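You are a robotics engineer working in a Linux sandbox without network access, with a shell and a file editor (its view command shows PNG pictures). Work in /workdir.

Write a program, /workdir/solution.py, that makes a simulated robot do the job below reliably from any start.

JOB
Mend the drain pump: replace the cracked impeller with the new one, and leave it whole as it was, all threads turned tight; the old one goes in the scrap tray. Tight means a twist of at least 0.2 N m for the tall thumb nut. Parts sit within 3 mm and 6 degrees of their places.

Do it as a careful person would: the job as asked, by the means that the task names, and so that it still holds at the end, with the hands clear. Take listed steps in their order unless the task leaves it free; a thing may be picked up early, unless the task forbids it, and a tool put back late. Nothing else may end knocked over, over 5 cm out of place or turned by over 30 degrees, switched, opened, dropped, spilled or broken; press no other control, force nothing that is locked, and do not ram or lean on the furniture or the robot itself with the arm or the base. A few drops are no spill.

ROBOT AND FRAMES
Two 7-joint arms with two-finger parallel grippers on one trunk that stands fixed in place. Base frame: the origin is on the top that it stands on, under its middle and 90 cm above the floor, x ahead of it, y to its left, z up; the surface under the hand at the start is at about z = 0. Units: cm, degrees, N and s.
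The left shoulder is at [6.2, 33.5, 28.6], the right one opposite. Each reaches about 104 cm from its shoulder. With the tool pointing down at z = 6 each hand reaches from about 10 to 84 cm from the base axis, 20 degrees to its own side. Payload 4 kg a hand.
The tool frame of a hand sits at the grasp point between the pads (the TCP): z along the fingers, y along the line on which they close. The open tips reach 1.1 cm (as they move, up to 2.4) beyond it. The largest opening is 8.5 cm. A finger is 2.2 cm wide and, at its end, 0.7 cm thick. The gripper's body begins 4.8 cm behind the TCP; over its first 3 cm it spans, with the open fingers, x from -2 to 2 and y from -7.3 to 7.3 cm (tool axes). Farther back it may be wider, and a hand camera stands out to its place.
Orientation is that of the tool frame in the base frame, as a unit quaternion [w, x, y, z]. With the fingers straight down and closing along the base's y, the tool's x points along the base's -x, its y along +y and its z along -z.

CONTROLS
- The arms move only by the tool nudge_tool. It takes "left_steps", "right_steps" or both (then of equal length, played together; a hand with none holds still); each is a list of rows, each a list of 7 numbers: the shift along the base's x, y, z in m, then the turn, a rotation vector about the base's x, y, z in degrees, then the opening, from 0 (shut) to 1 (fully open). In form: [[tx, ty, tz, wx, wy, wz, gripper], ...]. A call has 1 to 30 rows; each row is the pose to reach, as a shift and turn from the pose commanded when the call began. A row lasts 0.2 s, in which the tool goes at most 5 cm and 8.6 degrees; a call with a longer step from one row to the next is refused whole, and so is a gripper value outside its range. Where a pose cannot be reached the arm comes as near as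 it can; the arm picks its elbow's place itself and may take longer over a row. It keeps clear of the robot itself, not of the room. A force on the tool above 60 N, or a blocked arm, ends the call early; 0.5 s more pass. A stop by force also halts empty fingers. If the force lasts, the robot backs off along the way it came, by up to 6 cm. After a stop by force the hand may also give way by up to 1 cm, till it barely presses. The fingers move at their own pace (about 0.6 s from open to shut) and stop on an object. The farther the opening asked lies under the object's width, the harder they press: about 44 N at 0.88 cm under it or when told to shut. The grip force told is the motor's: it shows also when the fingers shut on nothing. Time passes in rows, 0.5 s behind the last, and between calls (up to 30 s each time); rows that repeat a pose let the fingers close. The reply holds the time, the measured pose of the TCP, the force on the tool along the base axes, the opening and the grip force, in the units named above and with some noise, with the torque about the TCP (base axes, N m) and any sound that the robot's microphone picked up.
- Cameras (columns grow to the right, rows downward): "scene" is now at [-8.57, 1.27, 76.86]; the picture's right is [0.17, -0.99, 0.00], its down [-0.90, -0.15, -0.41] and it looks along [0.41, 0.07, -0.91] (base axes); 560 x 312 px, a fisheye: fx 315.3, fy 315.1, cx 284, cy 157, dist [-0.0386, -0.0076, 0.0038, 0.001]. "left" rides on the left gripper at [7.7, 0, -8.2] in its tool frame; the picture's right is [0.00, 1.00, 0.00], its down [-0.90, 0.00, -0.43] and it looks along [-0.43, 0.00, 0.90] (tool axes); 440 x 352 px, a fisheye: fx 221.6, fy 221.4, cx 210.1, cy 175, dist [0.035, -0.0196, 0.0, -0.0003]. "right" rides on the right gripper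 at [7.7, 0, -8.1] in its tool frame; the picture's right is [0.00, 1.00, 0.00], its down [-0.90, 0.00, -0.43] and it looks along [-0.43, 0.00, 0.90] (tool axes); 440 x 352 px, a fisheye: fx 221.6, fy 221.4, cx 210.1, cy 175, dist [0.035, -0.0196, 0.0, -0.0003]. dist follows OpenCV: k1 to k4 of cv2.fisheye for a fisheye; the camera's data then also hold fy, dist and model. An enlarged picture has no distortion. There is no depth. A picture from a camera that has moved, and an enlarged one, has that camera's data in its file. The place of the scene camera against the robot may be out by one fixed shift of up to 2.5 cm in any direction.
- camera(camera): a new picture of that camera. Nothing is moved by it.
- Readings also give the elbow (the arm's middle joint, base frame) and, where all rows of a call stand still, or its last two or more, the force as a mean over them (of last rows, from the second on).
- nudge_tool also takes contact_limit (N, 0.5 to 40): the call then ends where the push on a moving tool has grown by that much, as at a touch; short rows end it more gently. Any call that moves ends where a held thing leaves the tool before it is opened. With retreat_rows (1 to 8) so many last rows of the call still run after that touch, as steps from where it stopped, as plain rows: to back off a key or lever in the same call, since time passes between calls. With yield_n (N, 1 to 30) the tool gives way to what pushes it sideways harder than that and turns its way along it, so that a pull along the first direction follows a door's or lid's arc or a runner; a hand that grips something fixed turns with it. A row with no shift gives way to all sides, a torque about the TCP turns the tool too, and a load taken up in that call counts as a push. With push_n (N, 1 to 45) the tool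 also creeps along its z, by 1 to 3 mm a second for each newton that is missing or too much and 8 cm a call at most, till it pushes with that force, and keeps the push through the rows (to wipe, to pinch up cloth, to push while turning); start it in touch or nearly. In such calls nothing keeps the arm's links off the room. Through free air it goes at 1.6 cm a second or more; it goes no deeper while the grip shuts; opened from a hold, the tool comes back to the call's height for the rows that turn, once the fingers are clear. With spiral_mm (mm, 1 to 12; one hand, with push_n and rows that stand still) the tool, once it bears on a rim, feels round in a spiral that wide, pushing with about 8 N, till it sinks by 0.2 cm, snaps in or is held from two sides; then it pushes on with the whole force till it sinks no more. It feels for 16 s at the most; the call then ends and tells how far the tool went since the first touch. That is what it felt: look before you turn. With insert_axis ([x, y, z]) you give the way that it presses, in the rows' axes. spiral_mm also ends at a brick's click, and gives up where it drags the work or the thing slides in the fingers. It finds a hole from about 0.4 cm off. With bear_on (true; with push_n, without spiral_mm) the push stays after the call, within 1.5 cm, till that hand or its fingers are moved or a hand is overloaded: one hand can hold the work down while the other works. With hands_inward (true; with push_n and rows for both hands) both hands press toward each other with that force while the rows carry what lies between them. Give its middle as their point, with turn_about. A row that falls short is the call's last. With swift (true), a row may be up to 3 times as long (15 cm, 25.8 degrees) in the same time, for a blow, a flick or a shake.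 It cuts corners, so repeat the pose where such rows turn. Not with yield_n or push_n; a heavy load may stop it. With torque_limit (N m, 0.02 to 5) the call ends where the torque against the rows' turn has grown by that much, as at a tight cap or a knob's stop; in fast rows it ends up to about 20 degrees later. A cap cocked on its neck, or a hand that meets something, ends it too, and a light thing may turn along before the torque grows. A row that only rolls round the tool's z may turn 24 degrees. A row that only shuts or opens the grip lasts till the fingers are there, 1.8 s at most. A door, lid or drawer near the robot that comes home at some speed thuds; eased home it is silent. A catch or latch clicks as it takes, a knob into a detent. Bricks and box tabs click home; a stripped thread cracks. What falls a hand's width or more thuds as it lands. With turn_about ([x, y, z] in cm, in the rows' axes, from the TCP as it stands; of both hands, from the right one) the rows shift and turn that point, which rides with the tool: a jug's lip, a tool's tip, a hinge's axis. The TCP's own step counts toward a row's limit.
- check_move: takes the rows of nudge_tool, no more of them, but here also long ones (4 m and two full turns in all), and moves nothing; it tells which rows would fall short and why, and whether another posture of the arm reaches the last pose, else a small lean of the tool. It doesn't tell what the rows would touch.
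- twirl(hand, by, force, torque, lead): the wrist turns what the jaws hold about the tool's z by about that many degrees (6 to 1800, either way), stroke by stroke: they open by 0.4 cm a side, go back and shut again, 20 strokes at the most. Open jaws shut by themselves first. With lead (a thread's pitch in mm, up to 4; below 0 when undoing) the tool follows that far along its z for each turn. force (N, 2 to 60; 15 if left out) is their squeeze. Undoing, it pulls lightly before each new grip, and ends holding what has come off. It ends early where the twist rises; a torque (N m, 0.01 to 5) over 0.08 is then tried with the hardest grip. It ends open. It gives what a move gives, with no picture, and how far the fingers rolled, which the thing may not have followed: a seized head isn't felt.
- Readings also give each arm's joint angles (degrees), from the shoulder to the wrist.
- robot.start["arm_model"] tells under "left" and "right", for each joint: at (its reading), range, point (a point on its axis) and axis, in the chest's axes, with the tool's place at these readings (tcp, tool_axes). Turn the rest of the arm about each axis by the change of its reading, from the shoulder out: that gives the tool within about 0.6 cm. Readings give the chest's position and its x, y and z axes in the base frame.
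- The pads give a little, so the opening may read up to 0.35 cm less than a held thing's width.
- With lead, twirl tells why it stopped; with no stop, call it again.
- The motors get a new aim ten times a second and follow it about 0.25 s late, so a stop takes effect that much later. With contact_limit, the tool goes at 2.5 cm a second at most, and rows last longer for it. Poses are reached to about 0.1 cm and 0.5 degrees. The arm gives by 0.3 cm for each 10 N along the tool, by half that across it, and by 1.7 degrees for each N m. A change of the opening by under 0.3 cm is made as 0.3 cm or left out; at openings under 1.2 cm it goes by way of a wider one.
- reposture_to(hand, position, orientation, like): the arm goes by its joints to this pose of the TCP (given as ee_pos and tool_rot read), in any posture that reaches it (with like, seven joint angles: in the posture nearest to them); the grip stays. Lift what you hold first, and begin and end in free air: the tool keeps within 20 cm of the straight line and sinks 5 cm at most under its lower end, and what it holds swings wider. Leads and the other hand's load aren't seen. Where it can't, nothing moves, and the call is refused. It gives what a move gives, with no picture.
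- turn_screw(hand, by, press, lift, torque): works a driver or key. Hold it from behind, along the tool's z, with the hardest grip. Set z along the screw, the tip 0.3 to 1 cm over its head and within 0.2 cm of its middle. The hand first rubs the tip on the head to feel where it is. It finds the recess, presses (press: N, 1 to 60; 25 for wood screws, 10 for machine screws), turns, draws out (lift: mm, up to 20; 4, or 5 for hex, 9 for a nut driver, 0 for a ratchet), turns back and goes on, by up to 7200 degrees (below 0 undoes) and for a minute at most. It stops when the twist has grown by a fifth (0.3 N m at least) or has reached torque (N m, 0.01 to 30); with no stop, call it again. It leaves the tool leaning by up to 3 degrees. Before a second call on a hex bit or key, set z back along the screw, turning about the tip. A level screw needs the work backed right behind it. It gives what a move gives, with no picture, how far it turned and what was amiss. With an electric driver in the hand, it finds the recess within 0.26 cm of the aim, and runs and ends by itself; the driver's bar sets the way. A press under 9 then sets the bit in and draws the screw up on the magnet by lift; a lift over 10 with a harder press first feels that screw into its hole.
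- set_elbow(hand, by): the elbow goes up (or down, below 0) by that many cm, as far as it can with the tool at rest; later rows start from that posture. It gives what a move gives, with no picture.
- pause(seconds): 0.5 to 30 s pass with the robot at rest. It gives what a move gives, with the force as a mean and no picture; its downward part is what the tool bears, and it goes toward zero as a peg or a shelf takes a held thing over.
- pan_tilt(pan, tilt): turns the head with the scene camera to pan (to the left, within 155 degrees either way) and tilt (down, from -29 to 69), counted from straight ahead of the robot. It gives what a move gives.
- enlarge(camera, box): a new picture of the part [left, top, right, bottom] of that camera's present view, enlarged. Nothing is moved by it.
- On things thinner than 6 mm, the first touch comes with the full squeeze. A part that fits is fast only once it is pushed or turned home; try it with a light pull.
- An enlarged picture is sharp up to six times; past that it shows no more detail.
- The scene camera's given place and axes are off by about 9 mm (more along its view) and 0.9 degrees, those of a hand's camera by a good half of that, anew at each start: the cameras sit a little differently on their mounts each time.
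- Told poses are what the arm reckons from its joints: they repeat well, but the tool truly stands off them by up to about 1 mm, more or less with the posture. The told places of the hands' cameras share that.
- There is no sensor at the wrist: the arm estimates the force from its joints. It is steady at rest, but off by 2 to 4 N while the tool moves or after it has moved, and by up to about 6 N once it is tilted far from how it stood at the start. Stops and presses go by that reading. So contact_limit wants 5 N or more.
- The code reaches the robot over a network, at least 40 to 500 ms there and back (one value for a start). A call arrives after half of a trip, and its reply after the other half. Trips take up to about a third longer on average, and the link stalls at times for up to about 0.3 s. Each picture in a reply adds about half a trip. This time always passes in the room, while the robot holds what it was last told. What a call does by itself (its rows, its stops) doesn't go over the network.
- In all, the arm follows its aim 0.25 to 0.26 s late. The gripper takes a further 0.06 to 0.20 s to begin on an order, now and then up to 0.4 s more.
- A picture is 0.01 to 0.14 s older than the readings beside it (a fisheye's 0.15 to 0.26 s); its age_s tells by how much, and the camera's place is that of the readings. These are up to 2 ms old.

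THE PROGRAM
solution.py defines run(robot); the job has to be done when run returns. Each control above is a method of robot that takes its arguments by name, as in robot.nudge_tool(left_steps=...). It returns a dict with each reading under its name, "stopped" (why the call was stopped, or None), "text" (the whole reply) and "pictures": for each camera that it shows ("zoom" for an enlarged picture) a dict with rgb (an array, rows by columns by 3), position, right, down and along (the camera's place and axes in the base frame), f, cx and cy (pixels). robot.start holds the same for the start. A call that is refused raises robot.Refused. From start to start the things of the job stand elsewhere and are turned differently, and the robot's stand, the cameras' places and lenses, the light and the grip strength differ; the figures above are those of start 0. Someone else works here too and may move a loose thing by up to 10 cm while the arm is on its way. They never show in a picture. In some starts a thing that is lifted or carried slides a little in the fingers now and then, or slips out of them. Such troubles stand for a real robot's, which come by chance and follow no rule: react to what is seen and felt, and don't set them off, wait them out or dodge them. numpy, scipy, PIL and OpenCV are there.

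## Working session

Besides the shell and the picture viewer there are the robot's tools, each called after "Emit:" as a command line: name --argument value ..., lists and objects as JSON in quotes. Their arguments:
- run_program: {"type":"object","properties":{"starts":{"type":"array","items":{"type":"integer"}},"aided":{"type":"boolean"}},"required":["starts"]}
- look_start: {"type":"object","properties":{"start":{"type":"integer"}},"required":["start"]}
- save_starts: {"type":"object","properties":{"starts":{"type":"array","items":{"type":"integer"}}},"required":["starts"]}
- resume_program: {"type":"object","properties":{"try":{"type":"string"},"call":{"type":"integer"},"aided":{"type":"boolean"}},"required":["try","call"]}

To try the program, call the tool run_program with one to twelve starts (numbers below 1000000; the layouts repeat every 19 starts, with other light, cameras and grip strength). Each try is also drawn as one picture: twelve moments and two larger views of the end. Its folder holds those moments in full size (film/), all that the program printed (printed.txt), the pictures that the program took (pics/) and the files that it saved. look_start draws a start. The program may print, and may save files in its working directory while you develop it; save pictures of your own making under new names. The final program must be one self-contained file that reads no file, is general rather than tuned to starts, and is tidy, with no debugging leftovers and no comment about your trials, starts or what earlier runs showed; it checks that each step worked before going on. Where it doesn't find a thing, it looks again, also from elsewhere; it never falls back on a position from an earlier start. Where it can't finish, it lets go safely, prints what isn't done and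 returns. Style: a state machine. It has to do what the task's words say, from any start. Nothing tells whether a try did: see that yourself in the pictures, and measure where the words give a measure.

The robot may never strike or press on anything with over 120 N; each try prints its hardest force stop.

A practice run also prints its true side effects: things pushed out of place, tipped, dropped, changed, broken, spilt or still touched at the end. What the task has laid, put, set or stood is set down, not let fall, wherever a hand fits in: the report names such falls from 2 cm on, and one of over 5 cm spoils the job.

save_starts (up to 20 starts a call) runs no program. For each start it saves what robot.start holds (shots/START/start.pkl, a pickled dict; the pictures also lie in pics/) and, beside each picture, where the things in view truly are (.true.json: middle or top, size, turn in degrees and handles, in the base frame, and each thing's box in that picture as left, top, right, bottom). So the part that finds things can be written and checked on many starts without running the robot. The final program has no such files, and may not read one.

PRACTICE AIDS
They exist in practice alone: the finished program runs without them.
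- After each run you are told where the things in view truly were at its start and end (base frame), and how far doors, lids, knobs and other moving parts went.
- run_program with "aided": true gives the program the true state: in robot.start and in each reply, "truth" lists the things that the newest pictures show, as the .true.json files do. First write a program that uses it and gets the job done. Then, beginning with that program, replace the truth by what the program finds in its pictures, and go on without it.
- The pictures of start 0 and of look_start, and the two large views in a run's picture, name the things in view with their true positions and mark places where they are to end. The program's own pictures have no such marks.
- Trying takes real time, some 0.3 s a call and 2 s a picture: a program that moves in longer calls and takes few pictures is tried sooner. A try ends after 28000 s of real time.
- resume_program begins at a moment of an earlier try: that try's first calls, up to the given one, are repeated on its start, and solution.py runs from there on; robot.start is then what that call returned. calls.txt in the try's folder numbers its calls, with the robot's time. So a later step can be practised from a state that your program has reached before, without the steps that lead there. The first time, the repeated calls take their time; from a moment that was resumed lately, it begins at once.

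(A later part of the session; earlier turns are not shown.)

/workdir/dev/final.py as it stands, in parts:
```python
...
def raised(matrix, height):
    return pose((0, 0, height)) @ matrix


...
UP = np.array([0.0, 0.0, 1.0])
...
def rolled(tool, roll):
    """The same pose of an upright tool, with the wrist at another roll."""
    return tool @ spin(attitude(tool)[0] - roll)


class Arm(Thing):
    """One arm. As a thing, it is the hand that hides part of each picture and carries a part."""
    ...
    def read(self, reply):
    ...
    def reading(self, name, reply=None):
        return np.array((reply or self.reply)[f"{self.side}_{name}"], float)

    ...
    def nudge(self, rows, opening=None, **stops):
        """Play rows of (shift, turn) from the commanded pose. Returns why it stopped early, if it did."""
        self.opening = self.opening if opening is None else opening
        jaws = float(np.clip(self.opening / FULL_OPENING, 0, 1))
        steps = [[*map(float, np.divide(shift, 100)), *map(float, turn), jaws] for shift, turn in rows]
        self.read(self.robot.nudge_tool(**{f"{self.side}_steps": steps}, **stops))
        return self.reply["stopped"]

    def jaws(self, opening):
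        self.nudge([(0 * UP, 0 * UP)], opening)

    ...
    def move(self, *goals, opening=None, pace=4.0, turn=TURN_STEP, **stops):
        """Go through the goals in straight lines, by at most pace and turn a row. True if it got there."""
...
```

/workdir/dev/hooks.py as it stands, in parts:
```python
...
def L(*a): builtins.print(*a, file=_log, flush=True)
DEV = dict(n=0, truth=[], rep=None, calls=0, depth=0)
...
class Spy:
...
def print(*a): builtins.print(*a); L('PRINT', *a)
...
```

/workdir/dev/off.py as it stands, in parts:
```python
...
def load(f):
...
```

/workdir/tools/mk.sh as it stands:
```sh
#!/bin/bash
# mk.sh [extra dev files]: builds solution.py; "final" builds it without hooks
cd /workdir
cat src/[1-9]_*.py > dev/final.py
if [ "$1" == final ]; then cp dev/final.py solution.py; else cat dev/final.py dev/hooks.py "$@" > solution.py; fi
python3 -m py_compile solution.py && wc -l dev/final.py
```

```bash
cd /workdir; cat dev/x1.py; cat dev/off.py; cat dev/t3.py; sed -n '515,525p;585,595p' runs/009_start5/calls.txt | cut -c1-200
```

```text
def _t1(rep):
    for i in range(3): rep.robot.pause(seconds=1.5)
PRE['tighten']=[_t1]
# offline helpers: rebuild a Repair from a stored picture
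from final import *
import final, pickle,time,sys,glob,re
np.set_printoptions(precision=2,suppress=True,linewidth=170)
class R: pass
_st=pickle.load(open('/workdir/shots/0/start.pkl','rb'))
def load(f):
    p=pickle.load(open(f,'rb')); rob=R(); rob.start=_st
    rep=Repair(rob); b=rep.bench; arm=rep.arm
    arm.pose=p['tool']; arm.width=p['width']
    arm.solids=[Block(VAGUE,*(np.sort(bl,axis=0)+[[-0.1],[0.1]])) for bl in hand_blocks(arm.width)]
    names={t.name:t for t in b.things}; names['hand']=arm
    for n,(c,o) in p['state'].items():
        names[n].carrier=None if c is None else names[c]; names[n].offset=o
        if c=='hand': arm.load=names[n]
    if p['board'] is not None: b.board.solids=[Block(BLUE,*p['board'])]
    v=View(p['picture'],p['camera']); rep.eye.zoom=lambda *a: v; rep.eye.whole=lambda: v
    return rep,v,p,names
def overlay(view,things,scene,out):
    im=view.picture['rgb'][:,:,::-1].copy()
    for th in things:
        for u,v in view.project(outline(view,th,scene).points): cv2.circle(im,(int(u*16),int(v*16)),10,(0,255,0),-1,cv2.LINE_AA,4)
    cv2.imwrite(out,im)
FITS=[]
_fit=final.fit
def _f2(*a):
    r=_fit(*a); FITS.append('%.2f/%d'%r); return r
final.fit=_f2
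def yaw(t): return round(np.degrees(np.arctan2(t.pose[1,0],t.pose[0,0])),1)
from off import *
for s in (0,3,10,17):
    d=f'../runs/008_start{s}/'
    for f in sorted(glob.glob(d+'o*impeller.jpg'))[:14]:
        n=f.split('/o')[-1][:3]; rep,v,p,names=load(d+f'p{n}.pkl'); th=rep.bench.old if 'cracked' in f else rep.bench.new
        tr=[x for x in p['truth'] if x['name']==th.name]; FITS.clear(); t0=time.time()
        if 'load' in f: ok=rep.see_load()
        elif 'recog' in f: ok=rep.recognise(th,np.array(tr[0]['centre'])+[.3,-.3,0],0,STANDING)
        else: ok=rep.see(th,1.0)
        print(s,f.split('/o')[-1][:16],ok,FITS,ok and tr and (th.middle-tr[0]['centre'],round((yaw(th)-tr[0]['yaw']-90+30)%60-30,1),round(tilt_of(th.pose))),'%.1f'%(time.time()-t0))
    rep,v,p,names=load(d+'p003.pkl'); FITS.clear(); t0=time.time(); tr=[x for x in p['truth'] if x['name']=='pump motor'][0]
    print('pump',rep.recognise(rep.bench.motor,np.array(tr['centre'])+[.5,.5,0],0,ROUGH),FITS,rep.bench.motor.middle,yaw(rep.bench.motor),'%.1f'%(time.time()-t0))
    for f in sorted(glob.glob(d+'o*whole.jpg'))[3:14]:
        n=f.split('/o')[-1][:3]; rep,v,p,names=load(d+f'p{n}.pkl'); FITS.clear()
        if any(t.offset is None for t in rep.bench.loose()): continue
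        print('   whole',n,rep.undisturbed(),FITS)
515 1101.8 s nudge_tool
516 1105.4 s nudge_tool
517 1106.4 s nudge_tool
518 1107.6 s nudge_tool
519 1110.3 s nudge_tool
520 1121.9 s twirl
521 1122.9 s nudge_tool
522 1124.8 s nudge_tool
523 1125.1 s enlarge
524 1125.7 s enlarge
525 1128.4 s nudge_tool
585 1270.9 s nudge_tool
586 1274.4 s nudge_tool
587 1276.5 s nudge_tool
588 1277.5 s nudge_tool
589 1278.9 s nudge_tool
590 1280.7 s nudge_tool
591 1292.2 s twirl
592 1293.2 s nudge_tool
593 1294.6 s nudge_tool
594 1295.0 s enlarge
595 1295.7 s enlarge
```

```bash
cd /workdir; cat > dev/x2.py <<'EOF'
def run(robot):
    rb = Spy(robot); arm = Arm(rb, 'right')
    def truth(tag):
        rb.camera(camera='scene')
        L('TRUTH', tag, [(x['name'][:10], x['centre'], x['yaw']) for x in DEV['truth'] if ('nut' in x['name'] and x['centre'][0] > 31) or 'motor' in x['name']])
    def tw(**k):
        arm.read(rb.twirl(hand='right', **k)); truth(str(k))
    truth('start')
    home = arm.pose
    arm.move(raised(home, 6))
    for step in (23, 16, 12, 8):
        for roll in (90, -90):
            t0 = arm.reply['clock']
            n = int(np.ceil(180 / step))
            arm.nudge([(0 * UP, -np.sign(roll) * -179.9 * (k + 1) / n * UP * -1) for k in range(n)])
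            L('   step', step, 'roll', arm.roll, 'dt', arm.reply['clock'] - t0, arm.reading('joint angles'), arm.reading('elbow'))
    arm.move(rolled(raised(home, 6), 0)); arm.move(rolled(home, 0), pace=1.0)
    tw(by=360, torque=0.3, lead=1.0)
    tw(by=-200, lead=-1.0)
    for tq in (0.3, 0.3, 0.4, 0.5, 0.7):
        tw(by=360, torque=tq, lead=1.0)
    tw(by=-120, lead=-1.0)
    tw(by=360, torque=0.3, lead=1.0)
    tw(by=-30, lead=-1.0)
    arm.jaws(1.3); arm.read(rb.pause(seconds=1.5))
    for k in range(30):
        arm.nudge([(0 * UP, -2 * UP)]); arm.read(rb.pause(seconds=1.0)); L('   roll', round(arm.roll, 1))
        if k % 3 == 0: truth('k%d' % k)
        if abs(arm.reading('ft_torque')[2]) > 1.2: break
    truth('end')
    arm.jaws(3.5)
    for tq in (1.0, 1.5, 2.5):
        tw(by=60, torque=tq, lead=1.0)
EOF
tools/mk.sh dev/x2.py
```

```text
1319 dev/final.py
```

Emit:
resume_program --try "009_start5" --call 27 --aided true

```text
start 5: the program ran to its end; ended at 396 s after 112 calls; force stops 1, the hardest at 67 N; side effects: none; picture: runs/010_start5/film.png
truly, at the start (base frame, cm): pump motor middle [28.5, 11.0, 5.4], turned -90.0 degrees; new impeller middle [26.5, -20.0, 1.8], turned -90.0 degrees; pump housing middle [28.6, 11.0, 10.4], turned -90.0 degrees; shaft cap middle [28.5, 11.0, 9.9], turned -90.0 degrees; tall thumb nut middle [33.9, 11.0, 9.9], turned -90.0 degrees; tall thumb nut middle [26.2, 15.9, 9.9], turned -90.0 degrees; tall thumb nut middle [26.2, 6.1, 9.9], turned -90.0 degrees; cracked impeller middle [28.5, 11.0, 8.2], turned -90.0 degrees; scrap top [23.5, 30.0, 1.3], turned -90.0 degrees; starch trigger middle [40.4, 60.3, 18.1], turned to -0.0 degrees (shut 0.0, open 20.0); leaflet middle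 [54.0, -12.8, 13.7], turned -90.0 degrees; blue project board middle [29.5, 11.0, 0.5], turned -90.0 degrees; iron heat dial middle [57.5, 28.5, 7.9], turned to 0.0 degrees (shut 0.0, open 270.0); stain remover trigger middle [56.5, 59.7, 18.1], turned to -0.0 degrees (shut 0.0, open 20.0); starch spray bottle middle [43.9, 61.0, 11.6], turned -170.0 degrees; iron cord middle [62.2, 1.9, 3.4]
truly, at the end (base frame, cm): pump motor middle [29.6, 10.8, 5.4], turned -93.0 degrees; new impeller middle [26.4, -20.0, 1.8], turned -90.0 degrees; pump housing middle [29.7, 10.8, 10.4], turned -93.0 degrees; tall thumb nut middle [35.0, 10.6, 9.9], turned -127.0 degrees; tall thumb nut middle [27.6, 15.8, 9.9], turned -92.0 degrees; tall thumb nut middle [27.1, 6.0, 9.9], turned -92.0 degrees; scrap top [23.5, 30.0, 1.3], turned -90.0 degrees; blue project board middle [29.4, 11.0, 0.5], turned -90.0 degrees; scrap tray middle [23.5, 30.0, 2.3], turned -90.0 degrees; iron heat dial middle [57.5, 28.5, 7.9], turned to 0.0 degrees (shut 0.0, open 270.0); leaflet middle [54.0, -12.8, 13.7], turned -90.0 degrees; iron cord middle [62.2, 1.9, 3.4]; iron middle [57.5, 30.0, 7.6], turned -90.0 degrees; starch trigger middle [40.4, 60.3, 18.1], turned to -0.0 degrees (shut 0.0, open 20.0); clothes brush middle [26.0, 61.0, 1.8], turned -176.0 degrees; starch spray bottle middle [43.9, 61.0, 11.6], turned -170.0 degrees
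truly, parts that move: starch trigger turns from 0 (shut) to 20 (open) degrees: -0 at the start, -0 to -0 on the way, -0 at the end; iron heat dial turns from 0 (shut) to 270 (open) degrees: 0 at the start, 0 to 0 on the way, 0 at the end; stain remover trigger turns from 0 (shut) to 20 (open) degrees: -0 at the start, -0 to -0 on the way, -0 at the end
```

```bash
cd /workdir; cut -c1-280 runs/010_start5/log.txt
```

```text
TRUTH start [('pump motor', [28.5, 11.0, 5.4], -90.0), ('tall thumb', [33.9, 11.0, 9.9], -90.0)]
   .2 t67 3r [0. 0. 6.] [-0. -0. -0.] g3.5  -> p[33.85, 10.86, 19.38] F[-0.5, 0.7, 0.9] Tz-0.12 w3.52 J7 -65 J3 49
   .3 t70 8r [0. 0. 0.] [  -0.    -0.  -179.9] g3.5  -> p[33.89, 10.81, 19.36] F[0.6, 1.5, 0.3] Tz-0.01 w3.52 J7 -175 J3 117 right hand out of reach, approached as far as the arm can: row 7 (row 7: joint 6, 7 at its end (1 is at the shoulder); short by 0.1 cm and 19.0 degrees)
   step 23 roll 131.25833596140853 dt 3.5 [  92.2   78.5  116.7   82.8  -81.   117.5 -175.3] [ 5.81  8.39 36.39]
   .4 t74 8r [0. 0. 0.] [  0.    0.  179.9] g3.5  -> p[33.89, 10.81, 19.41] F[0.0, 0.8, 0.8] Tz0.04 w3.52 J7 -52 J3 -7
   step 23 roll -48.580641936729535 dt 3.200000000000003 [ 53.   34.3  -7.4  80.6   4.5  65.6 -51.6] [ 20.7  -14.51  63.41]
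   .5 t78 12r [0. 0. 0.] [  -0.    -0.  -179.9] g3.5  -> p[33.9, 10.8, 19.43] F[-0.4, 0.9, 1.6] Tz-0.03 w3.52 J7 -175 J3 116
   step 16 roll 130.95430896027239 dt 3.799999999999997 [  92.7   78.2  116.4   83.1  -80.5  116.7 -175.4] [ 5.5   8.31 36.6 ]
   .6 t81 12r [0. 0. 0.] [  0.    0.  179.9] g3.5  -> p[33.84, 10.88, 19.45] F[-1.4, 0.3, 0.9] Tz-0.05 w3.52 J7 -52 J3 -9
   step 16 roll -48.727282753327245 dt 3.299999999999997 [ 52.3  34.4  -8.7  80.4   5.3  65.8 -52.3] [ 20.9  -14.6   63.39]
   .7 t86 15r [0. 0. 0.] [  -0.    -0.  -179.9] g3.5  -> p[33.83, 10.9, 19.4] F[-0.7, 0.3, 1.3] Tz0.0 w3.52 J7 -176 J3 117
   step 12 roll 131.24295336278283 dt 5.0 [  92.4   78.6  116.7   82.5  -80.9  117.5 -175.5] [ 5.68  8.4  36.41]
   .8 t90 15r [0. 0. 0.] [  0.    0.  179.9] g3.5  -> p[33.84, 10.8, 19.45] F[0.0, 1.9, -0.4] Tz0.01 w3.52 J7 -13 J3 69
   step 12 roll -48.50721812273673 dt 3.799999999999997 [ 92.5  47.8  68.9  82.5 -44.5  79.9 -13. ] [ 5.6  -1.4  56.39]
   .9 t95 23r [0. 0. 0.] [  -0.    -0.  -179.9] g3.5  -> p[33.9, 10.79, 19.42] F[-0.5, -0.5, 1.0] Tz-0.02 w3.52 J7 -175 J3 117
   step 8 roll 131.33633690578142 dt 5.700000000000003 [  92.5   78.4  116.6   82.6  -80.6  117.1 -175.3] [ 5.71  8.41 36.5 ]
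   .10 t101 23r [0. 0. 0.] [  0.    0.  179.9] g3.5  -> p[33.9, 10.83, 19.37] F[-1.6, -1.6, -1.4] Tz-0.03 w3.52 J7 -11 J3 73
   step 8 roll -48.52326670536067 dt 5.400000000000006 [ 93.7  50.3  73.4  82.5 -47.9  82.4 -10.7] [ 4.91 -0.21 54.98]
   .11 t103 8r [-0.04  0.03  0.02] [ 0.1  0.4 48.4] g3.5  -> p[33.8, 10.87, 19.39] F[1.8, -0.5, 0.3] Tz0.0 w3.52 J7 32 J3 64
   .12 t106 8r [ 0.06 -0.01 -6.  ] [0.2 0.1 0.3] g3.5  -> p[33.94, 10.78, 13.42] F[0.5, 0.0, -0.1] Tz0.03 w3.52 J7 36 J3 61
   .13 t119 twirl {'hand': 'right', 'by': 360, 'torque': 0.3, 'lead': 1.0} -> p[33.86, 10.94, 13.47] F[-0.5, 0.5, 1.7] Tz0.01 w3.68 J7 2 J3 66 fingers rolled: 24.0 strokes: 2 stopped: the twist at the wrist rose to the torque asked for
TRUTH {'by': 360, 'torque': 0.3, 'lead': 1.0} [('pump motor', [28.5, 11.0, 5.4], -90.0), ('tall thumb', [33.9, 11.0, 9.9], -114.0)]
   .15 t139 twirl {'hand': 'right', 'by': -200, 'lead': -1.0} -> p[34.16, 11.1, 13.53] F[-0.7, -0.3, 0.4] Tz0.05 w3.6 J7 166 J3 4 fingers rolled: -200.0 strokes: 3
TRUTH {'by': -200, 'lead': -1.0} [('pump motor', [28.6, 11.0, 5.4], -90.0), ('tall thumb', [34.0, 11.0, 9.9], 85.0)]
   .17 t157 twirl {'hand': 'right', 'by': 360, 'torque': 0.3, 'lead': 1.0} -> p[34.07, 11.02, 13.49] F[0.0, -0.7, 0.5] Tz0.06 w3.6 J7 49 J3 27 fingers rolled: 173.0 strokes: 3 stopped: the twist at the wrist rose to the torque asked for
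TRUTH {'by': 360, 'torque': 0.3, 'lead': 1.0} [('pump motor', [28.7, 11.0, 5.4], -90.0), ('tall thumb', [34.1, 11.0, 9.9], -105.0)]
   .19 t169 twirl {'hand': 'right', 'by': 360, 'torque': 0.3, 'lead': 1.0} -> p[34.12, 11.03, 13.48] F[-0.3, 0.4, 0.9] Tz0.03 w3.6 J7 42 J3 28 fingers rolled: 1.0 strokes: 2 stopped: the twist at the wrist rose to the torque asked for
TRUTH {'by': 360, 'torque': 0.3, 'lead': 1.0} [('pump motor', [28.7, 11.0, 5.4], -90.0), ('tall thumb', [34.1, 11.0, 9.9], -113.0)]
   .21 t181 twirl {'hand': 'right', 'by': 360, 'torque': 0.4, 'lead': 1.0} -> p[34.18, 11.06, 13.47] F[-1.2, 1.3, 1.0] Tz0.08 w3.6 J7 36 J3 28 fingers rolled: 1.0 strokes: 2 stopped: the twist at the wrist rose to the torque asked for
TRUTH {'by': 360, 'torque': 0.4, 'lead': 1.0} [('pump motor', [28.8, 11.0, 5.4], -90.0), ('tall thumb', [34.2, 11.0, 9.9], -118.0)]
   .23 t192 twirl {'hand': 'right', 'by': 360, 'torque': 0.5, 'lead': 1.0} -> p[34.24, 11.07, 13.47] F[0.3, -1.3, -0.1] Tz-0.05 w3.6 J7 31 J3 28 fingers rolled: 1.0 strokes: 2 stopped: the twist at the wrist rose to the torque asked for
TRUTH {'by': 360, 'torque': 0.5, 'lead': 1.0} [('pump motor', [28.8, 11.0, 5.4], -90.0), ('tall thumb', [34.2, 11.0, 9.9], -121.0)]
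   .25 t218 twirl {'hand': 'right', 'by': 360, 'torque': 0.7, 'lead': 1.0} -> p[34.27, 11.02, 13.51] F[0.3, 1.7, -0.6] Tz-0.05 w3.64 J7 -60 J3 47 fingers rolled: 61.0 strokes: 4 stopped: the twist at the wrist rose to the torque asked for
TRUTH {'by': 360, 'torque': 0.7, 'lead': 1.0} [('pump motor', [29.0, 11.0, 5.4], -90.0), ('tall thumb', [34.4, 11.0, 9.9], -125.0)]
   .27 t237 twirl {'hand': 'right', 'by': -120, 'lead': -1.0} -> p[34.43, 10.85, 13.49] F[-1.8, 0.8, 0.2] Tz0.0 w3.68 J7 40 J3 13 fingers rolled: -120.0 strokes: 3
TRUTH {'by': -120, 'lead': -1.0} [('pump motor', [29.0, 11.0, 5.4], -90.0), ('tall thumb', [34.4, 11.0, 9.9], -20.0)]
   .29 t252 twirl {'hand': 'right', 'by': 360, 'torque': 0.3, 'lead': 1.0} -> p[34.46, 10.99, 13.45] F[-1.3, 1.4, 0.3] Tz0.07 w3.68 J7 -40 J3 34 fingers rolled: 71.0 strokes: 3 stopped: the twist at the wrist rose to the torque asked for
TRUTH {'by': 360, 'torque': 0.3, 'lead': 1.0} [('pump motor', [29.1, 11.0, 5.4], -90.0), ('tall thumb', [34.5, 11.0, 9.9], -108.0)]
   .31 t265 twirl {'hand': 'right', 'by': -30, 'lead': -1.0} -> p[34.49, 10.99, 13.44] F[-0.5, 2.0, 0.9] Tz-0.01 w3.6 J7 -20 J3 18 fingers rolled: -30.0 strokes: 2
TRUTH {'by': -30, 'lead': -1.0} [('pump motor', [29.1, 11.0, 5.4], -90.0), ('tall thumb', [34.5, 11.0, 9.9], -78.0)]
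   .33 t266 1r [0. 0. 0.] [0. 0. 0.] g1.3  -> p[34.5, 10.99, 13.44] F[-0.4, 2.0, 1.2] Tz-0.05 w2.4 J7 -20 J3 18
   .34 t268 pause {'seconds': 1.5} -> p[34.5, 10.99, 13.44] F[-0.4, 2.0, 1.1] Tz-0.04 w2.4 J7 -20 J3 18
   .35 t270 1r [0. 0. 0.] [-0. -0. -2.] g1.3  -> p[34.5, 10.99, 13.44] F[0.1, 2.2, 1.3] Tz0.07 w2.4 J7 -22 J3 18
   .36 t271 pause {'seconds': 1.0} -> p[34.5, 10.99, 13.44] F[0.0, 2.3, 1.1] Tz0.02 w2.4 J7 -22 J3 18
   roll -33.3
TRUTH k0 [('pump motor', [29.1, 11.0, 5.4], -90.0), ('tall thumb', [34.5, 11.0, 9.9], -80.0)]
   .38 t273 1r [0. 0. 0.] [-0. -0. -2.] g1.3  -> p[34.49, 10.99, 13.44] F[0.1, 1.1, 1.6] Tz0.05 w2.4 J7 -23 J3 19
   .39 t275 pause {'seconds': 1.0} -> p[34.5, 10.99, 13.44] F[0.0, 1.2, 1.6] Tz0.0 w2.4 J7 -23 J3 19
   roll -34.9
   .40 t276 1r [0. 0. 0.] [-0. -0. -2.] g1.3  -> p[34.5, 10.99, 13.44] F[-0.1, 0.4, 0.7] Tz0.1 w2.4 J7 -25 J3 19
   .41 t277 pause {'seconds': 1.0} -> p[34.5, 10.99, 13.44] F[-0.1, 0.4, 0.7] Tz0.03 w2.4 J7 -25 J3 19
   roll -37.0
   .42 t278 1r [0. 0. 0.] [-0. -0. -2.] g1.3  -> p[34.5, 10.99, 13.44] F[1.4, 0.0, -0.1] Tz0.09 w2.4 J7 -27 J3 20
   .43 t280 pause {'seconds': 1.0} -> p[34.5, 10.99, 13.44] F[1.4, 0.2, -0.2] Tz0.02 w2.4 J7 -27 J3 20
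   roll -38.9
TRUTH k3 [('pump motor', [29.1, 11.0, 5.4], -90.0), ('tall thumb', [34.5, 11.0, 9.9], -86.0)]
   .45 t282 1r [0. 0. 0.] [-0. -0. -2.] g1.3  -> p[34.5, 10.99, 13.44] F[-0.6, -0.2, 0.5] Tz0.12 w2.4 J7 -28 J3 20
   .46 t284 pause {'seconds': 1.0} -> p[34.5, 10.99, 13.44] F[-0.8, -0.1, 0.4] Tz0.04 w2.4 J7 -29 J3 20
   roll -41.0
   .47 t285 1r [0. 0. 0.] [-0. -0. -2.] g1.3  -> p[34.5, 10.99, 13.44] F[-1.0, 0.3, 0.8] Tz0.12 w2.4 J7 -30 J3 21
   .48 t286 pause {'seconds': 1.0} -> p[34.5, 10.99, 13.44] F[-0.9, 0.3, 0.8] Tz0.03 w2.4 J7 -30 J3 21
   roll -43.0
   .49 t287 1r [0. 0. 0.] [-0. -0. -2.] g1.3  -> p[34.5, 10.99, 13.44] F[-0.2, 0.4, 1.2] Tz0.19 w2.4 J7 -32 J3 21
   .50 t289 pause {'seconds': 1.0} -> p[34.5, 10.99, 13.44] F[-0.1, 0.5, 1.1] Tz0.09 w2.4 J7 -32 J3 21
   roll -44.8
TRUTH k6 [('pump motor', [29.1, 11.0, 5.4], -90.0), ('tall thumb', [34.5, 11.0, 9.9], -91.0)]
   .52 t291 1r [0. 0. 0.] [-0. -0. -2.] g1.3  -> p[34.5, 10.99, 13.44] F[-0.4, 1.0, 1.4] Tz0.17 w2.4 J7 -33 J3 22
   .53 t292 pause {'seconds': 1.0} -> p[34.5, 10.99, 13.44] F[-0.3, 1.1, 1.2] Tz0.07 w2.4 J7 -34 J3 22
   roll -46.7
   .54 t293 1r [0. 0. 0.] [-0. -0. -2.] g1.3  -> p[34.5, 10.99, 13.44] F[0.5, 0.8, 1.4] Tz0.32 w2.4 J7 -35 J3 22
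   .55 t295 pause {'seconds': 1.0} -> p[34.51, 10.99, 13.44] F[0.9, 1.5, 0.2] Tz0.18 w2.4 J7 -35 J3 22
   roll -49.0
   .56 t296 1r [0. 0. 0.] [-0. -0. -2.] g1.3  -> p[34.51, 10.99, 13.44] F[1.0, 1.5, 1.4] Tz0.31 w2.4 J7 -37 J3 22
   .57 t298 pause {'seconds': 1.0} -> p[34.52, 10.97, 13.48] F[1.8, 1.1, 1.5] Tz0.07 w2.4 J7 -37 J3 23
   roll -50.8
TRUTH k9 [('pump motor', [29.1, 11.0, 5.4], -90.0), ('tall thumb', [34.5, 11.0, 9.9], -97.0)]
   .59 t300 1r [0. 0. 0.] [-0. -0. -2.] g1.3  -> p[34.52, 10.97, 13.48] F[2.1, 0.8, 1.7] Tz0.33 w2.4 J7 -38 J3 23
   .60 t301 pause {'seconds': 1.0} -> p[34.51, 10.97, 13.48] F[2.0, 0.8, 1.7] Tz0.18 w2.4 J7 -39 J3 23
   roll -53.0
   .61 t302 1r [0. 0. 0.] [-0. -0. -2.] g1.3  -> p[34.52, 10.96, 13.48] F[1.0, 1.9, 2.6] Tz0.28 w2.4 J7 -40 J3 24
   .62 t304 pause {'seconds': 1.0} -> p[34.54, 10.96, 13.48] F[0.8, 2.0, 2.3] Tz0.19 w2.4 J7 -40 J3 24
   roll -54.6
   .63 t305 1r [0. 0. 0.] [-0. -0. -2.] g1.3  -> p[34.53, 10.96, 13.48] F[3.0, 1.1, 2.0] Tz0.36 w2.4 J7 -42 J3 24
   .64 t307 pause {'seconds': 1.0} -> p[34.53, 10.96, 13.48] F[2.9, 0.9, 1.9] Tz0.19 w2.4 J7 -42 J3 24
   roll -56.9
TRUTH k12 [('pump motor', [29.2, 11.0, 5.4], -90.0), ('tall thumb', [34.6, 11.0, 9.9], -103.0)]
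   .66 t308 1r [0. 0. 0.] [-0. -0. -2.] g1.3  -> p[34.53, 10.96, 13.48] F[4.2, 0.0, 2.8] Tz0.28 w2.4 J7 -43 J3 24
   .67 t310 pause {'seconds': 1.0} -> p[34.54, 10.95, 13.48] F[4.8, 0.2, 1.2] Tz0.09 w2.4 J7 -44 J3 25
   roll -58.7
   .68 t311 1r [0. 0. 0.] [-0. -0. -2.] g1.3  -> p[34.54, 10.95, 13.48] F[2.6, -0.9, 0.4] Tz0.46 w2.4 J7 -45 J3 25
   .69 t313 pause {'seconds': 1.0} -> p[34.56, 10.95, 13.48] F[1.8, -1.9, 1.6] Tz0.19 w2.4 J7 -46 J3 25
   roll -61.1
   .70 t314 1r [0. 0. 0.] [-0. -0. -2.] g1.3  -> p[34.57, 10.94, 13.48] F[4.3, -0.1, 0.0] Tz0.34 w2.44 J7 -47 J3 25
   .71 t316 pause {'seconds': 1.0} -> p[34.59, 10.95, 13.45] F[3.9, -0.2, 0.0] Tz0.14 w2.44 J7 -47 J3 25
   roll -62.5
TRUTH k15 [('pump motor', [29.2, 11.0, 5.4], -90.0), ('tall thumb', [34.6, 11.0, 9.9], -109.0)]
   .73 t317 1r [0. 0. 0.] [-0. -0. -2.] g1.3  -> p[34.6, 10.95, 13.45] F[2.3, 0.1, 2.2] Tz0.29 w2.44 J7 -48 J3 26
   .74 t319 pause {'seconds': 1.0} -> p[34.63, 10.94, 13.45] F[1.6, -1.4, 4.0] Tz0.11 w2.44 J7 -49 J3 26
   roll -64.4
   .75 t320 1r [0. 0. 0.] [-0. -0. -2.] g1.3  -> p[34.64, 10.93, 13.45] F[5.3, -0.6, 1.2] Tz0.47 w2.44 J7 -50 J3 26
   .76 t322 pause {'seconds': 1.0} -> p[34.66, 10.93, 13.47] F[4.0, 0.0, 1.6] Tz0.2 w2.44 J7 -50 J3 26
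   roll -66.7
   .77 t323 1r [0. 0. 0.] [-0. -0. -2.] g1.3  -> p[34.66, 10.93, 13.47] F[3.3, -2.7, 1.2] Tz0.45 w2.44 J7 -52 J3 27
   .78 t324 pause {'seconds': 1.0} -> p[34.67, 10.92, 13.47] F[4.7, -1.5, 0.3] Tz0.33 w2.44 J7 -52 J3 27
   roll -68.7
TRUTH k18 [('pump motor', [29.3, 11.0, 5.4], -90.0), ('tall thumb', [34.7, 10.9, 9.9], -114.0)]
   .80 t326 1r [0. 0. 0.] [-0. -0. -2.] g1.3  -> p[34.68, 10.91, 13.47] F[5.2, 0.1, 1.5] Tz0.51 w2.44 J7 -53 J3 27
   .81 t328 pause {'seconds': 1.0} -> p[34.7, 10.9, 13.46] F[4.6, -2.2, 0.9] Tz0.16 w2.44 J7 -54 J3 27
   roll -70.2
   .82 t329 1r [0. 0. 0.] [-0. -0. -2.] g1.3  -> p[34.68, 10.9, 13.46] F[3.6, -1.0, 0.4] Tz0.49 w2.44 J7 -55 J3 28
   .83 t331 pause {'seconds': 1.0} -> p[34.69, 10.88, 13.46] F[3.3, 1.4, 0.2] Tz0.26 w2.44 J7 -56 J3 28
   roll -72.7
   .84 t332 1r [0. 0. 0.] [-0. -0. -2.] g1.3  -> p[34.69, 10.88, 13.46] F[2.9, -2.2, 0.7] Tz0.49 w2.44 J7 -57 J3 28
   .85 t333 pause {'seconds': 1.0} -> p[34.7, 10.87, 13.44] F[3.4, -1.3, -0.2] Tz0.31 w2.44 J7 -57 J3 28
   roll -74.3
TRUTH k21 [('pump motor', [29.4, 10.9, 5.4], -91.0), ('tall thumb', [34.8, 10.9, 9.9], -118.0)]
   .87 t335 1r [0. 0. 0.] [-0. -0. -2.] g1.3  -> p[34.69, 10.87, 13.44] F[4.1, -1.4, 0.1] Tz0.61 w2.44 J7 -58 J3 29
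   .88 t337 pause {'seconds': 1.0} -> p[34.69, 10.84, 13.44] F[5.2, -1.9, -1.2] Tz0.39 w2.44 J7 -59 J3 29
   roll -76.6
   .89 t338 1r [0. 0. 0.] [-0. -0. -2.] g1.3  -> p[34.68, 10.83, 13.44] F[5.1, -1.5, -0.2] Tz0.58 w2.44 J7 -60 J3 29
   .90 t339 pause {'seconds': 1.0} -> p[34.68, 10.8, 13.44] F[5.0, -2.5, 1.0] Tz0.3 w2.44 J7 -60 J3 29
   roll -78.1
   .91 t340 1r [0. 0. 0.] [-0. -0. -2.] g1.3  -> p[34.65, 10.81, 13.44] F[5.7, -5.5, 3.2] Tz0.42 w2.48 J7 -62 J3 30
   .92 t342 pause {'seconds': 1.0} -> p[34.65, 10.8, 13.43] F[3.9, -4.0, 2.8] Tz0.15 w2.48 J7 -63 J3 30
   roll -80.8
TRUTH k24 [('pump motor', [29.4, 10.9, 5.4], -91.0), ('tall thumb', [34.8, 10.8, 9.9], -121.0)]
   .94 t344 1r [0. 0. 0.] [-0. -0. -2.] g1.3  -> p[34.63, 10.81, 13.43] F[4.9, -1.4, 2.4] Tz0.52 w2.48 J7 -64 J3 30
   .95 t345 pause {'seconds': 1.0} -> p[34.65, 10.78, 13.43] F[4.5, -0.2, 1.1] Tz0.23 w2.48 J7 -64 J3 30
   roll -82.4
   .96 t346 1r [0. 0. 0.] [-0. -0. -2.] g1.3  -> p[34.63, 10.79, 13.43] F[3.3, -2.4, 2.0] Tz0.46 w2.48 J7 -66 J3 31
   .97 t348 pause {'seconds': 1.0} -> p[34.64, 10.77, 13.43] F[5.8, -0.1, 1.9] Tz0.17 w2.48 J7 -66 J3 31
   roll -84.4
   .98 t349 1r [0. 0. 0.] [-0. -0. -2.] g1.3  -> p[34.63, 10.78, 13.43] F[3.3, -2.0, 3.0] Tz0.47 w2.48 J7 -68 J3 31
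   .99 t351 pause {'seconds': 1.0} -> p[34.65, 10.77, 13.43] F[5.3, -1.3, 2.2] Tz0.19 w2.48 J7 -68 J3 31
   roll -86.7
TRUTH k27 [('pump motor', [29.4, 10.9, 5.4], -92.0), ('tall thumb', [34.8, 10.7, 9.9], -122.0)]
   .101 t352 1r [0. 0. 0.] [-0. -0. -2.] g1.3  -> p[34.63, 10.79, 13.43] F[2.9, -0.8, 0.3] Tz0.41 w2.48 J7 -69 J3 32
   .102 t354 pause {'seconds': 1.0} -> p[34.65, 10.78, 13.42] F[2.3, -2.2, 1.6] Tz0.17 w2.48 J7 -70 J3 32
   roll -88.7
   .103 t355 1r [0. 0. 0.] [-0. -0. -2.] g1.3  -> p[34.64, 10.8, 13.42] F[3.1, -3.2, -0.1] Tz0.39 w2.48 J7 -71 J3 32
   .104 t357 pause {'seconds': 1.0} -> p[34.65, 10.79, 13.42] F[2.1, -3.6, 0.2] Tz0.21 w2.48 J7 -71 J3 32
   roll -90.8
TRUTH end [('pump motor', [29.5, 10.9, 5.4], -92.0), ('tall thumb', [34.9, 10.7, 9.9], -123.0)]
   .106 t359 1r [0. 0. 0.] [0. 0. 0.] g3.5  -> p[34.65, 10.79, 13.41] F[-1.2, 0.0, 1.0] Tz0.0 w3.52 J7 -72 J3 32
   .107 t366 twirl {'hand': 'right', 'by': 60, 'torque': 1.0, 'lead': 1.0} -> p[34.93, 10.94, 13.52] F[-0.7, 0.7, 0.2] Tz-0.06 w3.72 J7 -128 J3 38 fingers rolled: 60.0 strokes: 1
TRUTH {'by': 60, 'torque': 1.0, 'lead': 1.0} [('pump motor', [29.5, 10.8, 5.4], -92.0), ('tall thumb', [34.9, 10.6, 9.9], -125.0)]
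   .109 t381 twirl {'hand': 'right', 'by': 60, 'torque': 1.5, 'lead': 1.0} -> p[34.96, 10.55, 13.51] F[0.4, 2.8, 0.4] Tz0.05 w3.72 J7 -126 J3 37 fingers rolled: 60.0 strokes: 2
TRUTH {'by': 60, 'torque': 1.5, 'lead': 1.0} [('pump motor', [29.6, 10.8, 5.4], -92.0), ('tall thumb', [35.0, 10.6, 9.9], -127.0)]
   .111 t395 twirl {'hand': 'right', 'by': 60, 'torque': 2.5, 'lead': 1.0} -> p[35.0, 10.52, 13.6] F[-0.7, -0.8, -0.6] Tz0.2 w3.72 J7 -126 J3 35 fingers rolled: 60.0 strokes: 2
TRUTH {'by': 60, 'torque': 2.5, 'lead': 1.0} [('pump motor', [29.6, 10.8, 5.4], -93.0), ('tall thumb', [35.0, 10.6, 9.9], -127.0)]
```

```bash
cd /workdir; for d in runs/00[1-8]*; do for f in log.txt printed.txt; do [ -f $d/$f ] && grep -H "twirl" $d/$f | cut -c1-330 | head -12; done; done | head -50
```

```text
(no output)
```

```bash
cd /workdir; ls runs; grep -l twirl runs/*/calls.txt; for d in $(grep -l twirl runs/*/calls.txt | head -5); do echo $d; grep -B1 twirl $d | head -12;  ls $(dirname $d) | head; done
```

```text
002_start0
003_start0
004_start0
005_start1
005_start10
005_start14
005_start17
005_start2
005_start3
005_start5
005_start6
006_start0
007_start0
007_start10
007_start17
007_start3
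008_start0
008_start10
008_start17
008_start3
009_start10
009_start17
009_start3
009_start5
010_start5
runs/004_start0/calls.txt
runs/009_start5/calls.txt
runs/010_start5/calls.txt
runs/004_start0/calls.txt
18 20.2 s enlarge
19 91.4 s twirl
20 91.5 s enlarge
21 162.3 s twirl
22 162.4 s enlarge
23 229.7 s twirl
calls.txt
film
film.png
n0.pkl
n0.png
n1.pkl
n1.png
n2.pkl
n2.png
n3.pkl
runs/009_start5/calls.txt
500 1016.1 s nudge_tool
501 1039.0 s twirl
--
512 1073.4 s nudge_tool
513 1096.3 s twirl
--
519 1110.3 s nudge_tool
520 1121.9 s twirl
--
590 1280.7 s nudge_tool
591 1292.2 s twirl
--
calls.txt
film
film.png
log.txt
o001_whole.jpg
o002_whole.jpg
o003_recognise_pump.jpg
o008_see_pump.jpg
o009_whole.jpg
o010_recognise_scraptray.jpg
runs/010_start5/calls.txt
39 105.5 s nudge_tool
40 118.8 s twirl
41 119.1 s camera
42 139.0 s twirl
43 139.3 s camera
44 156.7 s twirl
45 157.1 s camera
46 168.8 s twirl
47 169.1 s camera
48 180.7 s twirl
49 181.0 s camera
50 192.1 s twirl
calls.txt
film
film.png
log.txt
pics
printed.txt
solution.py
```

```bash
cd /workdir; cat runs/004_start0/printed.txt | cut -c1-400 | head -60; sed -n '565,592p' runs/009_start5/log.txt | cut -c1-280
```

```text
 t 5.6 p [28.47, 3.96, 18.44] rv [ 31.303 -31.174  85.76 ] F [-0.3, -0.9, -0.1] T [0.26, 0.05, 0.22] w 8.53 0.1 J [-13.9, 37.4, -72.8, 130.7, 61.2, 9.3, 166.8] stop None
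 t 9.2 p [24.66, 7.09, 19.48] rv [ 11.772 -28.537  43.995] F [0.1, -0.9, -0.7] T [0.29, 0.13, 0.1] w 8.53 0.0 J [42.3, 16.9, -39.9, 124.4, 62.2, 30.7, 94.6] stop None
 t 12.8 p [28.5, 11.01, 20.99] rv [0.    0.    0.229] F [0.6, -1.1, -1.2] T [0.17, 0.07, 0.06] w 8.53 0.0 J [38.9, 35.8, -40.5, 84.0, 24.0, 69.1, 97.5] stop None
 t 17.9 p [33.86, 11.07, 13.17] rv [ 0.    -0.115  0.115] F [0.5, -1.2, -0.3] T [0.22, 0.18, 0.11] w 3.83 0.1 J [36.6, 44.0, -37.2, 84.7, 28.8, 60.9, 100.0] stop None
 t 20.2 p [33.86, 11.05, 13.17] rv [ 0.    -0.115  0.115] F [0.3, -1.2, -0.5] T [0.25, 0.17, 0.1] w 2.49 26.1 J [36.6, 44.0, -37.2, 84.8, 28.8, 60.9, 99.9] stop None
 t 91.4 p [33.85, 10.98, 13.54] rv [ 0.124 -0.995 79.448] F [0.4, -0.9, -1.7] T [0.11, 0.1, 0.05] w 3.71 0.1 J [27.1, 51.5, -58.7, 85.3, 46.4, 68.6, 166.5] stop None
    > fingers rolled: -800.0
    > strokes: 5
[{'name': 'tall thumb nut', 'centre': [33.9, 11.0, 10.1], 'size': [2.5, 2.5, 4.6], 'yaw': -11.0, 'tilt': 0, 'foot_top_z': [7.8, 12.4]}, {'name': 'tall thumb nut', 'centre': [26.2, 15.9, 9.9], 'size': [2.5, 2.5, 4.6], 'yaw': -90.0, 'tilt': 0, 'foot_top_z': [7.6, 12.2]}, {'name': 'tall thumb nut', 'centre': [26.2, 6.1, 9.9], 'size': [2.5, 2.5, 4.6], 'yaw': -90.0, 'tilt': 0, 'foot_top_z': [7.6, 12.2]
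 t 162.3 p [33.9, 11.02, 13.79] rv [ 0.746 -0.746 79.448] F [1.4, -0.3, -0.9] T [0.09, 0.16, -0.04] w 3.71 0.2 J [26.4, 52.0, -60.0, 84.9, 46.6, 69.4, 166.7] stop None
    > fingers rolled: -720.0
    > strokes: 5
[{'name': 'tall thumb nut', 'centre': [33.9, 11.0, 10.3], 'size': [2.5, 2.5, 4.6], 'yaw': -10.0, 'tilt': 0, 'foot_top_z': [8.0, 12.6]}, {'name': 'tall thumb nut', 'centre': [26.2, 15.9, 9.9], 'size': [2.5, 2.5, 4.6], 'yaw': -90.0, 'tilt': 0, 'foot_top_z': [7.6, 12.2]}, {'name': 'tall thumb nut', 'centre': [26.2, 6.1, 9.9], 'size': [2.5, 2.5, 4.6], 'yaw': -90.0, 'tilt': 0, 'foot_top_z': [7.6, 12.2]
 t 229.7 p [33.86, 11.04, 14.53] rv [ 1.243  0.124 79.197] F [0.5, -1.3, -2.6] T [0.16, 0.18, 0.11] w 2.49 43.7 J [26.0, 52.1, -60.9, 83.7, 45.7, 70.9, 167.3] stop it has come off its thread and is still held
    > fingers rolled: -720.0
    > strokes: 5
    > stopped: it has come off its thread and is still held
[{'name': 'tall thumb nut', 'centre': [33.9, 11.0, 11.0], 'size': [2.5, 2.5, 4.6], 'yaw': -9.0, 'tilt': 1, 'foot_top_z': [8.7, 13.3]}, {'name': 'tall thumb nut', 'centre': [26.2, 15.9, 9.9], 'size': [2.5, 2.5, 4.6], 'yaw': -90.0, 'tilt': 0, 'foot_top_z': [7.6, 12.2]}, {'name': 'tall thumb nut', 'centre': [26.2, 6.1, 9.9], 'size': [2.5, 2.5, 4.6], 'yaw': -90.0, 'tilt': 0, 'foot_top_z': [7.6, 12.2]}
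== tighten [thumb nut 3 fitted] goal fitted tries 1 t 1013 call 498
   .499 t1014 1r [0. 0. 0.] [0. 0. 0.] g3.5  -> p[26.35, 7.18, 13.43] F[-0.3, 1.3, 0.9] Tz0.0 w3.48 J7 15 J3 -22
   .500 t1016 4r [-0.01  0.01 -0.05] [ 1.2 -0.6 16.9] g3.5  -> p[26.38, 7.19, 13.38] F[0.6, 0.4, -0.2] Tz0.14 w3.48 J7 22 J3 -36
   .501 t1039 twirl {'hand': 'right', 'by': 360, 'torque': 0.3, 'lead': 1.0} -> p[26.29, 6.59, 13.32] F[-0.4, 0.6, -1.0] Tz0.01 w3.72 J7 -125 J3 14 fingers rolled: 360.0 strokes: 3
== screw [thumb nut 3 fitted] goal fitted tries 2 t 1039 call 501
   .502 t1041 1r [0. 0. 0.] [0. 0. 0.] g3.5  -> p[26.29, 6.59, 13.32] F[-0.4, 0.6, -0.9] Tz0.01 w3.44 J7 -125 J3 14
   .503 t1045 13r [-0.62 -0.17  0.06] [   0.2   -0.4 -135.1] g3.5  -> p[25.64, 6.41, 13.4] F[1.1, 2.5, 1.9] Tz0.01 w3.44 J7 38 J3 -80
   .504 t1050 11r [ 0.    0.   -0.05] [   0.3   -0.4 -179.7] g1.3 {'torque_limit': 0.2} -> p[25.97, 5.98, 13.36] F[3.9, -8.0, 1.5] Tz0.11 w2.48 J7 -56 J3 53
   .505 t1051 1r [0. 0. 0.] [0. 0. 0.] g3.5  -> p[25.96, 5.97, 13.36] F[1.0, 0.4, 0.1] Tz0.06 w3.52 J7 -56 J3 53
   .506 t1055 11r [-0.16  0.23  0.02] [ -0.9   0.  179.7] g3.5  -> p[25.59, 6.64, 13.38] F[-0.7, 3.7, -0.2] Tz0.06 w3.52 J7 38 J3 -80
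   .507 t1059 11r [ 0.    0.   -0.05] [   1.    -0.2 -179.4] g1.3 {'torque_limit': 0.2} -> p[25.61, 6.17, 13.3] F[1.4, -7.8, 1.8] Tz-0.08 w2.48 J7 -57 J3 53
   .508 t1061 1r [0. 0. 0.] [0. 0. 0.] g3.5  -> p[25.6, 6.17, 13.3] F[0.3, 1.6, -0.1] Tz-0.06 w3.52 J7 -57 J3 53
   .509 t1064 11r [0.   0.23 0.08] [ -0.3   0.4 179.9] g3.5  -> p[25.59, 6.83, 13.53] F[-2.1, -3.0, 4.0] Tz0.02 w3.56 J7 39 J3 -80
   .510 t1068 11r [ 0.    0.   -0.05] [  0.1   0.4 179.5] g1.3 {'torque_limit': 0.2} -> p[25.6, 6.21, 13.53] F[0.5, -11.0, 9.5] Tz0.12 w2.4 J7 -57 J3 53
== tighten [thumb nut 3 fitted] goal fitted tries 2 t 1068 call 510
   .511 t1070 1r [0. 0. 0.] [0. 0. 0.] g3.5  -> p[25.6, 6.18, 13.52] F[0.9, 0.7, -0.4] Tz0.08 w3.48 J7 -56 J3 53
   .512 t1073 9r [ 0.    0.03 -0.14] [  0.2   0.8 134.5] g3.5  -> p[25.55, 6.89, 13.19] F[0.1, 0.7, 0.1] Tz0.0 w3.48 J7 12 J3 -50
   .513 t1096 twirl {'hand': 'right', 'by': 360, 'torque': 0.3, 'lead': 1.0} -> p[25.5, 6.26, 13.13] F[1.2, 1.7, 1.0] Tz-0.01 w3.6 J7 -126 J3 15 fingers rolled: 360.0 strokes: 3
== screw [thumb nut 3 fitted] goal fitted tries 3 t 1096 call 513
   .514 t1097 1r [0. 0. 0.] [0. 0. 0.] g3.5  -> p[25.5, 6.26, 13.13] F[1.3, 1.7, 1.0] Tz-0.02 w3.6 J7 -126 J3 15
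   .515 t1102 13r [0.17 0.16 0.25] [  -0.4   -0.6 -134.5] g3.5  -> p[25.65, 6.41, 13.36] F[-0.9, -0.6, 0.8] Tz0.15 w3.6 J7 40 J3 -78
   .516 t1105 11r [ 0.    0.   -0.05] [ -0.2  -0.7 180. ] g1.3 {'torque_limit': 0.2} -> p[25.61, 6.26, 13.36] F[-0.6, -0.7, 2.2] Tz-0.2 w2.4 J7 -38 J3 31 stopped in row 10 (right hand): the torque grew by the amount asked; the commanded pose is now the measured one
   .517 t1106 1r [0. 0. 0.] [0. 0. 0.] g1.3  -> p[25.6, 6.25, 13.36] F[-0.7, -1.6, 2.7] Tz-0.28 w2.4 J7 -38 J3 31
== tighten [thumb nut 3 fitted] goal fitted tries 3 t 1106 call 517
   .518 t1108 1r [0. 0. 0.] [0. 0. 0.] g3.5  -> p[25.6, 6.25, 13.36] F[-0.1, 0.0, 0.0] Tz-0.01 w3.48 J7 -38 J3 31
   .519 t1110 8r [0.   0.   0.02] [  0.3  -0.5 103.1] g3.5  -> p[25.63, 6.27, 13.4] F[0.8, 1.2, 0.6] Tz0.04 w3.48 J7 12 J3 -52
   .520 t1122 twirl {'hand': 'right', 'by': 360, 'torque': 0.3, 'lead': 1.0} -> p[25.44, 6.14, 13.38] F[-0.6, 0.5, 0.7] Tz0.04 w3.68 J7 12 J3 -51 fingers rolled: 1.0 strokes: 2 stopped: the twist at the wrist rose to the torque asked for
== confirm [thumb nut 3 fitted] goal fitted tries 3 t 1122 call 520
```

```bash
cd /workdir; ls runs/009_start17/film | head -20; python3 - <<'EOF'
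import pickle,json,glob
import numpy as np
for s in range(19):
    st=pickle.load(open(f'shots/{s}/start.pkl','rb'))
    print(s, st['left_ee_pos'], st['left_elbow'], st['left_joint angles'], st['right_ee_pos'], st['chest position'])
EOF
ls shots/0 shots/0/pics
```

```text
00_0s.png
01_27s.png
02_56s.png
03_77s.png
04_101s.png
05_135s.png
06_163s.png
07_212s.png
08_257s.png
09_306s.png
10_381s.png
11_440s.png
0 [43.75, 44.91, 27.36] [18.3, 29.69, 68.72] [18.2, 16.8, 47.2, 98.0, -13.0, 70.9, -147.9] [37.38, 4.02, 31.08] [-0.0, -0.0, 28.56]
1 [46.22, 59.41, 29.1] [24.4, 37.51, 66.1] [-11.9, 26.3, 34.4, 79.1, -14.7, 79.1, -133.7] [37.62, 0.64, 34.19] [0.01, -0.0, 28.6]
2 [45.37, 60.2, 28.42] [22.39, 40.01, 66.7] [-21.1, 24.8, 21.3, 80.2, -9.0, 76.8, -137.3] [37.59, -1.88, 33.32] [0.01, -0.0, 28.58]
3 [45.94, 44.18, 33.64] [19.4, 27.49, 68.12] [25.7, 19.4, 58.8, 86.0, -16.6, 83.8, -146.5] [37.58, -3.17, 35.22] [-0.0, -0.0, 28.57]
4 [41.89, 46.66, 37.02] [15.71, 29.2, 69.39] [26.0, 13.5, 61.0, 85.7, -11.8, 87.6, -145.1] [37.5, 2.11, 33.89] [0.01, -0.0, 28.57]
5 [40.1, 36.69, 32.63] [13.9, 54.1, 64.11] [107.9, -33.2, 78.4, 99.4, 32.6, 88.4, 147.4] [37.62, 1.04, 28.12] [0.01, 0.01, 28.58]
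6 [34.86, 47.4, 37.02] [6.61, 33.8, 70.7] [-19.4, 1.0, 7.6, 93.9, -0.2, 85.1, -152.9] [37.59, -1.43, 30.51] [0.01, 0.01, 28.57]
7 [41.83, 41.99, 27.55] [15.91, 27.8, 69.19] [32.1, 14.6, 58.5, 102.3, -13.2, 70.5, -149.9] [37.58, -1.02, 28.49] [-0.02, 0.01, 28.56]
8 [41.16, 51.96, 32.23] [15.9, 34.3, 69.5] [-4.0, 13.3, 31.5, 90.0, -7.0, 78.7, -143.7] [37.44, 4.02, 31.52] [-0.01, -0.02, 28.56]
9 [45.83, 45.39, 32.57] [19.21, 29.29, 68.4] [18.7, 18.3, 50.5, 86.9, -14.2, 81.4, -147.5] [37.55, 2.77, 33.32] [-0.01, 0.0, 28.59]
10 [40.6, 47.79, 28.64] [14.89, 32.8, 69.71] [5.8, 11.7, 35.7, 99.3, -7.1, 71.4, -148.3] [37.65, 0.8, 30.66] [-0.0, 0.0, 28.58]
11 [45.04, 43.61, 33.42] [17.79, 28.39, 68.69] [24.7, 16.8, 54.3, 87.9, -13.7, 82.3, -149.7] [37.6, 1.1, 36.46] [-0.01, -0.01, 28.58]
12 [41.4, 35.2, 33.85] [15.4, 52.89, 64.5] [112.4, -32.3, 80.9, 95.8, 31.9, 89.9, 146.9] [37.62, 2.68, 27.4] [-0.0, 0.01, 28.56]
13 [44.71, 55.15, 29.81] [21.31, 35.3, 67.71] [-6.1, 21.0, 34.5, 85.2, -11.9, 77.4, -138.5] [37.57, 3.01, 36.76] [0.0, 0.01, 28.61]
14 [45.96, 59.01, 29.7] [23.93, 37.4, 66.38] [-11.8, 25.4, 33.8, 79.1, -14.0, 79.7, -134.4] [37.31, 4.77, 35.32] [-0.01, -0.0, 28.59]
15 [37.57, 47.05, 35.58] [9.21, 34.1, 70.5] [-9.6, 4.3, 16.0, 93.2, -1.2, 82.7, -154.2] [37.6, -0.68, 30.83] [0.01, -0.01, 28.59]
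16 [43.52, 45.02, 37.25] [14.42, 33.5, 69.8] [0.9, 11.1, 23.9, 82.7, -4.5, 87.2, -157.0] [37.59, -1.98, 32.14] [-0.02, 0.01, 28.57]
17 [44.99, 43.66, 35.65] [17.49, 28.5, 68.8] [25.1, 16.4, 55.5, 84.4, -13.4, 86.3, -149.8] [37.13, 5.79, 29.4] [0.0, 0.0, 28.58]
18 [40.65, 47.72, 30.59] [15.6, 30.4, 69.51] [19.6, 12.9, 53.5, 96.9, -10.7, 75.5, -144.1] [37.58, 0.71, 34.29] [0.01, -0.01, 28.57]
shots/0:
pics
start.pkl

shots/0/pics:
000_left.json
000_left.png
000_left.true.json
000_right.json
000_right.png
000_right.true.json
000_scene.json
000_scene.png
000_scene.true.json
```

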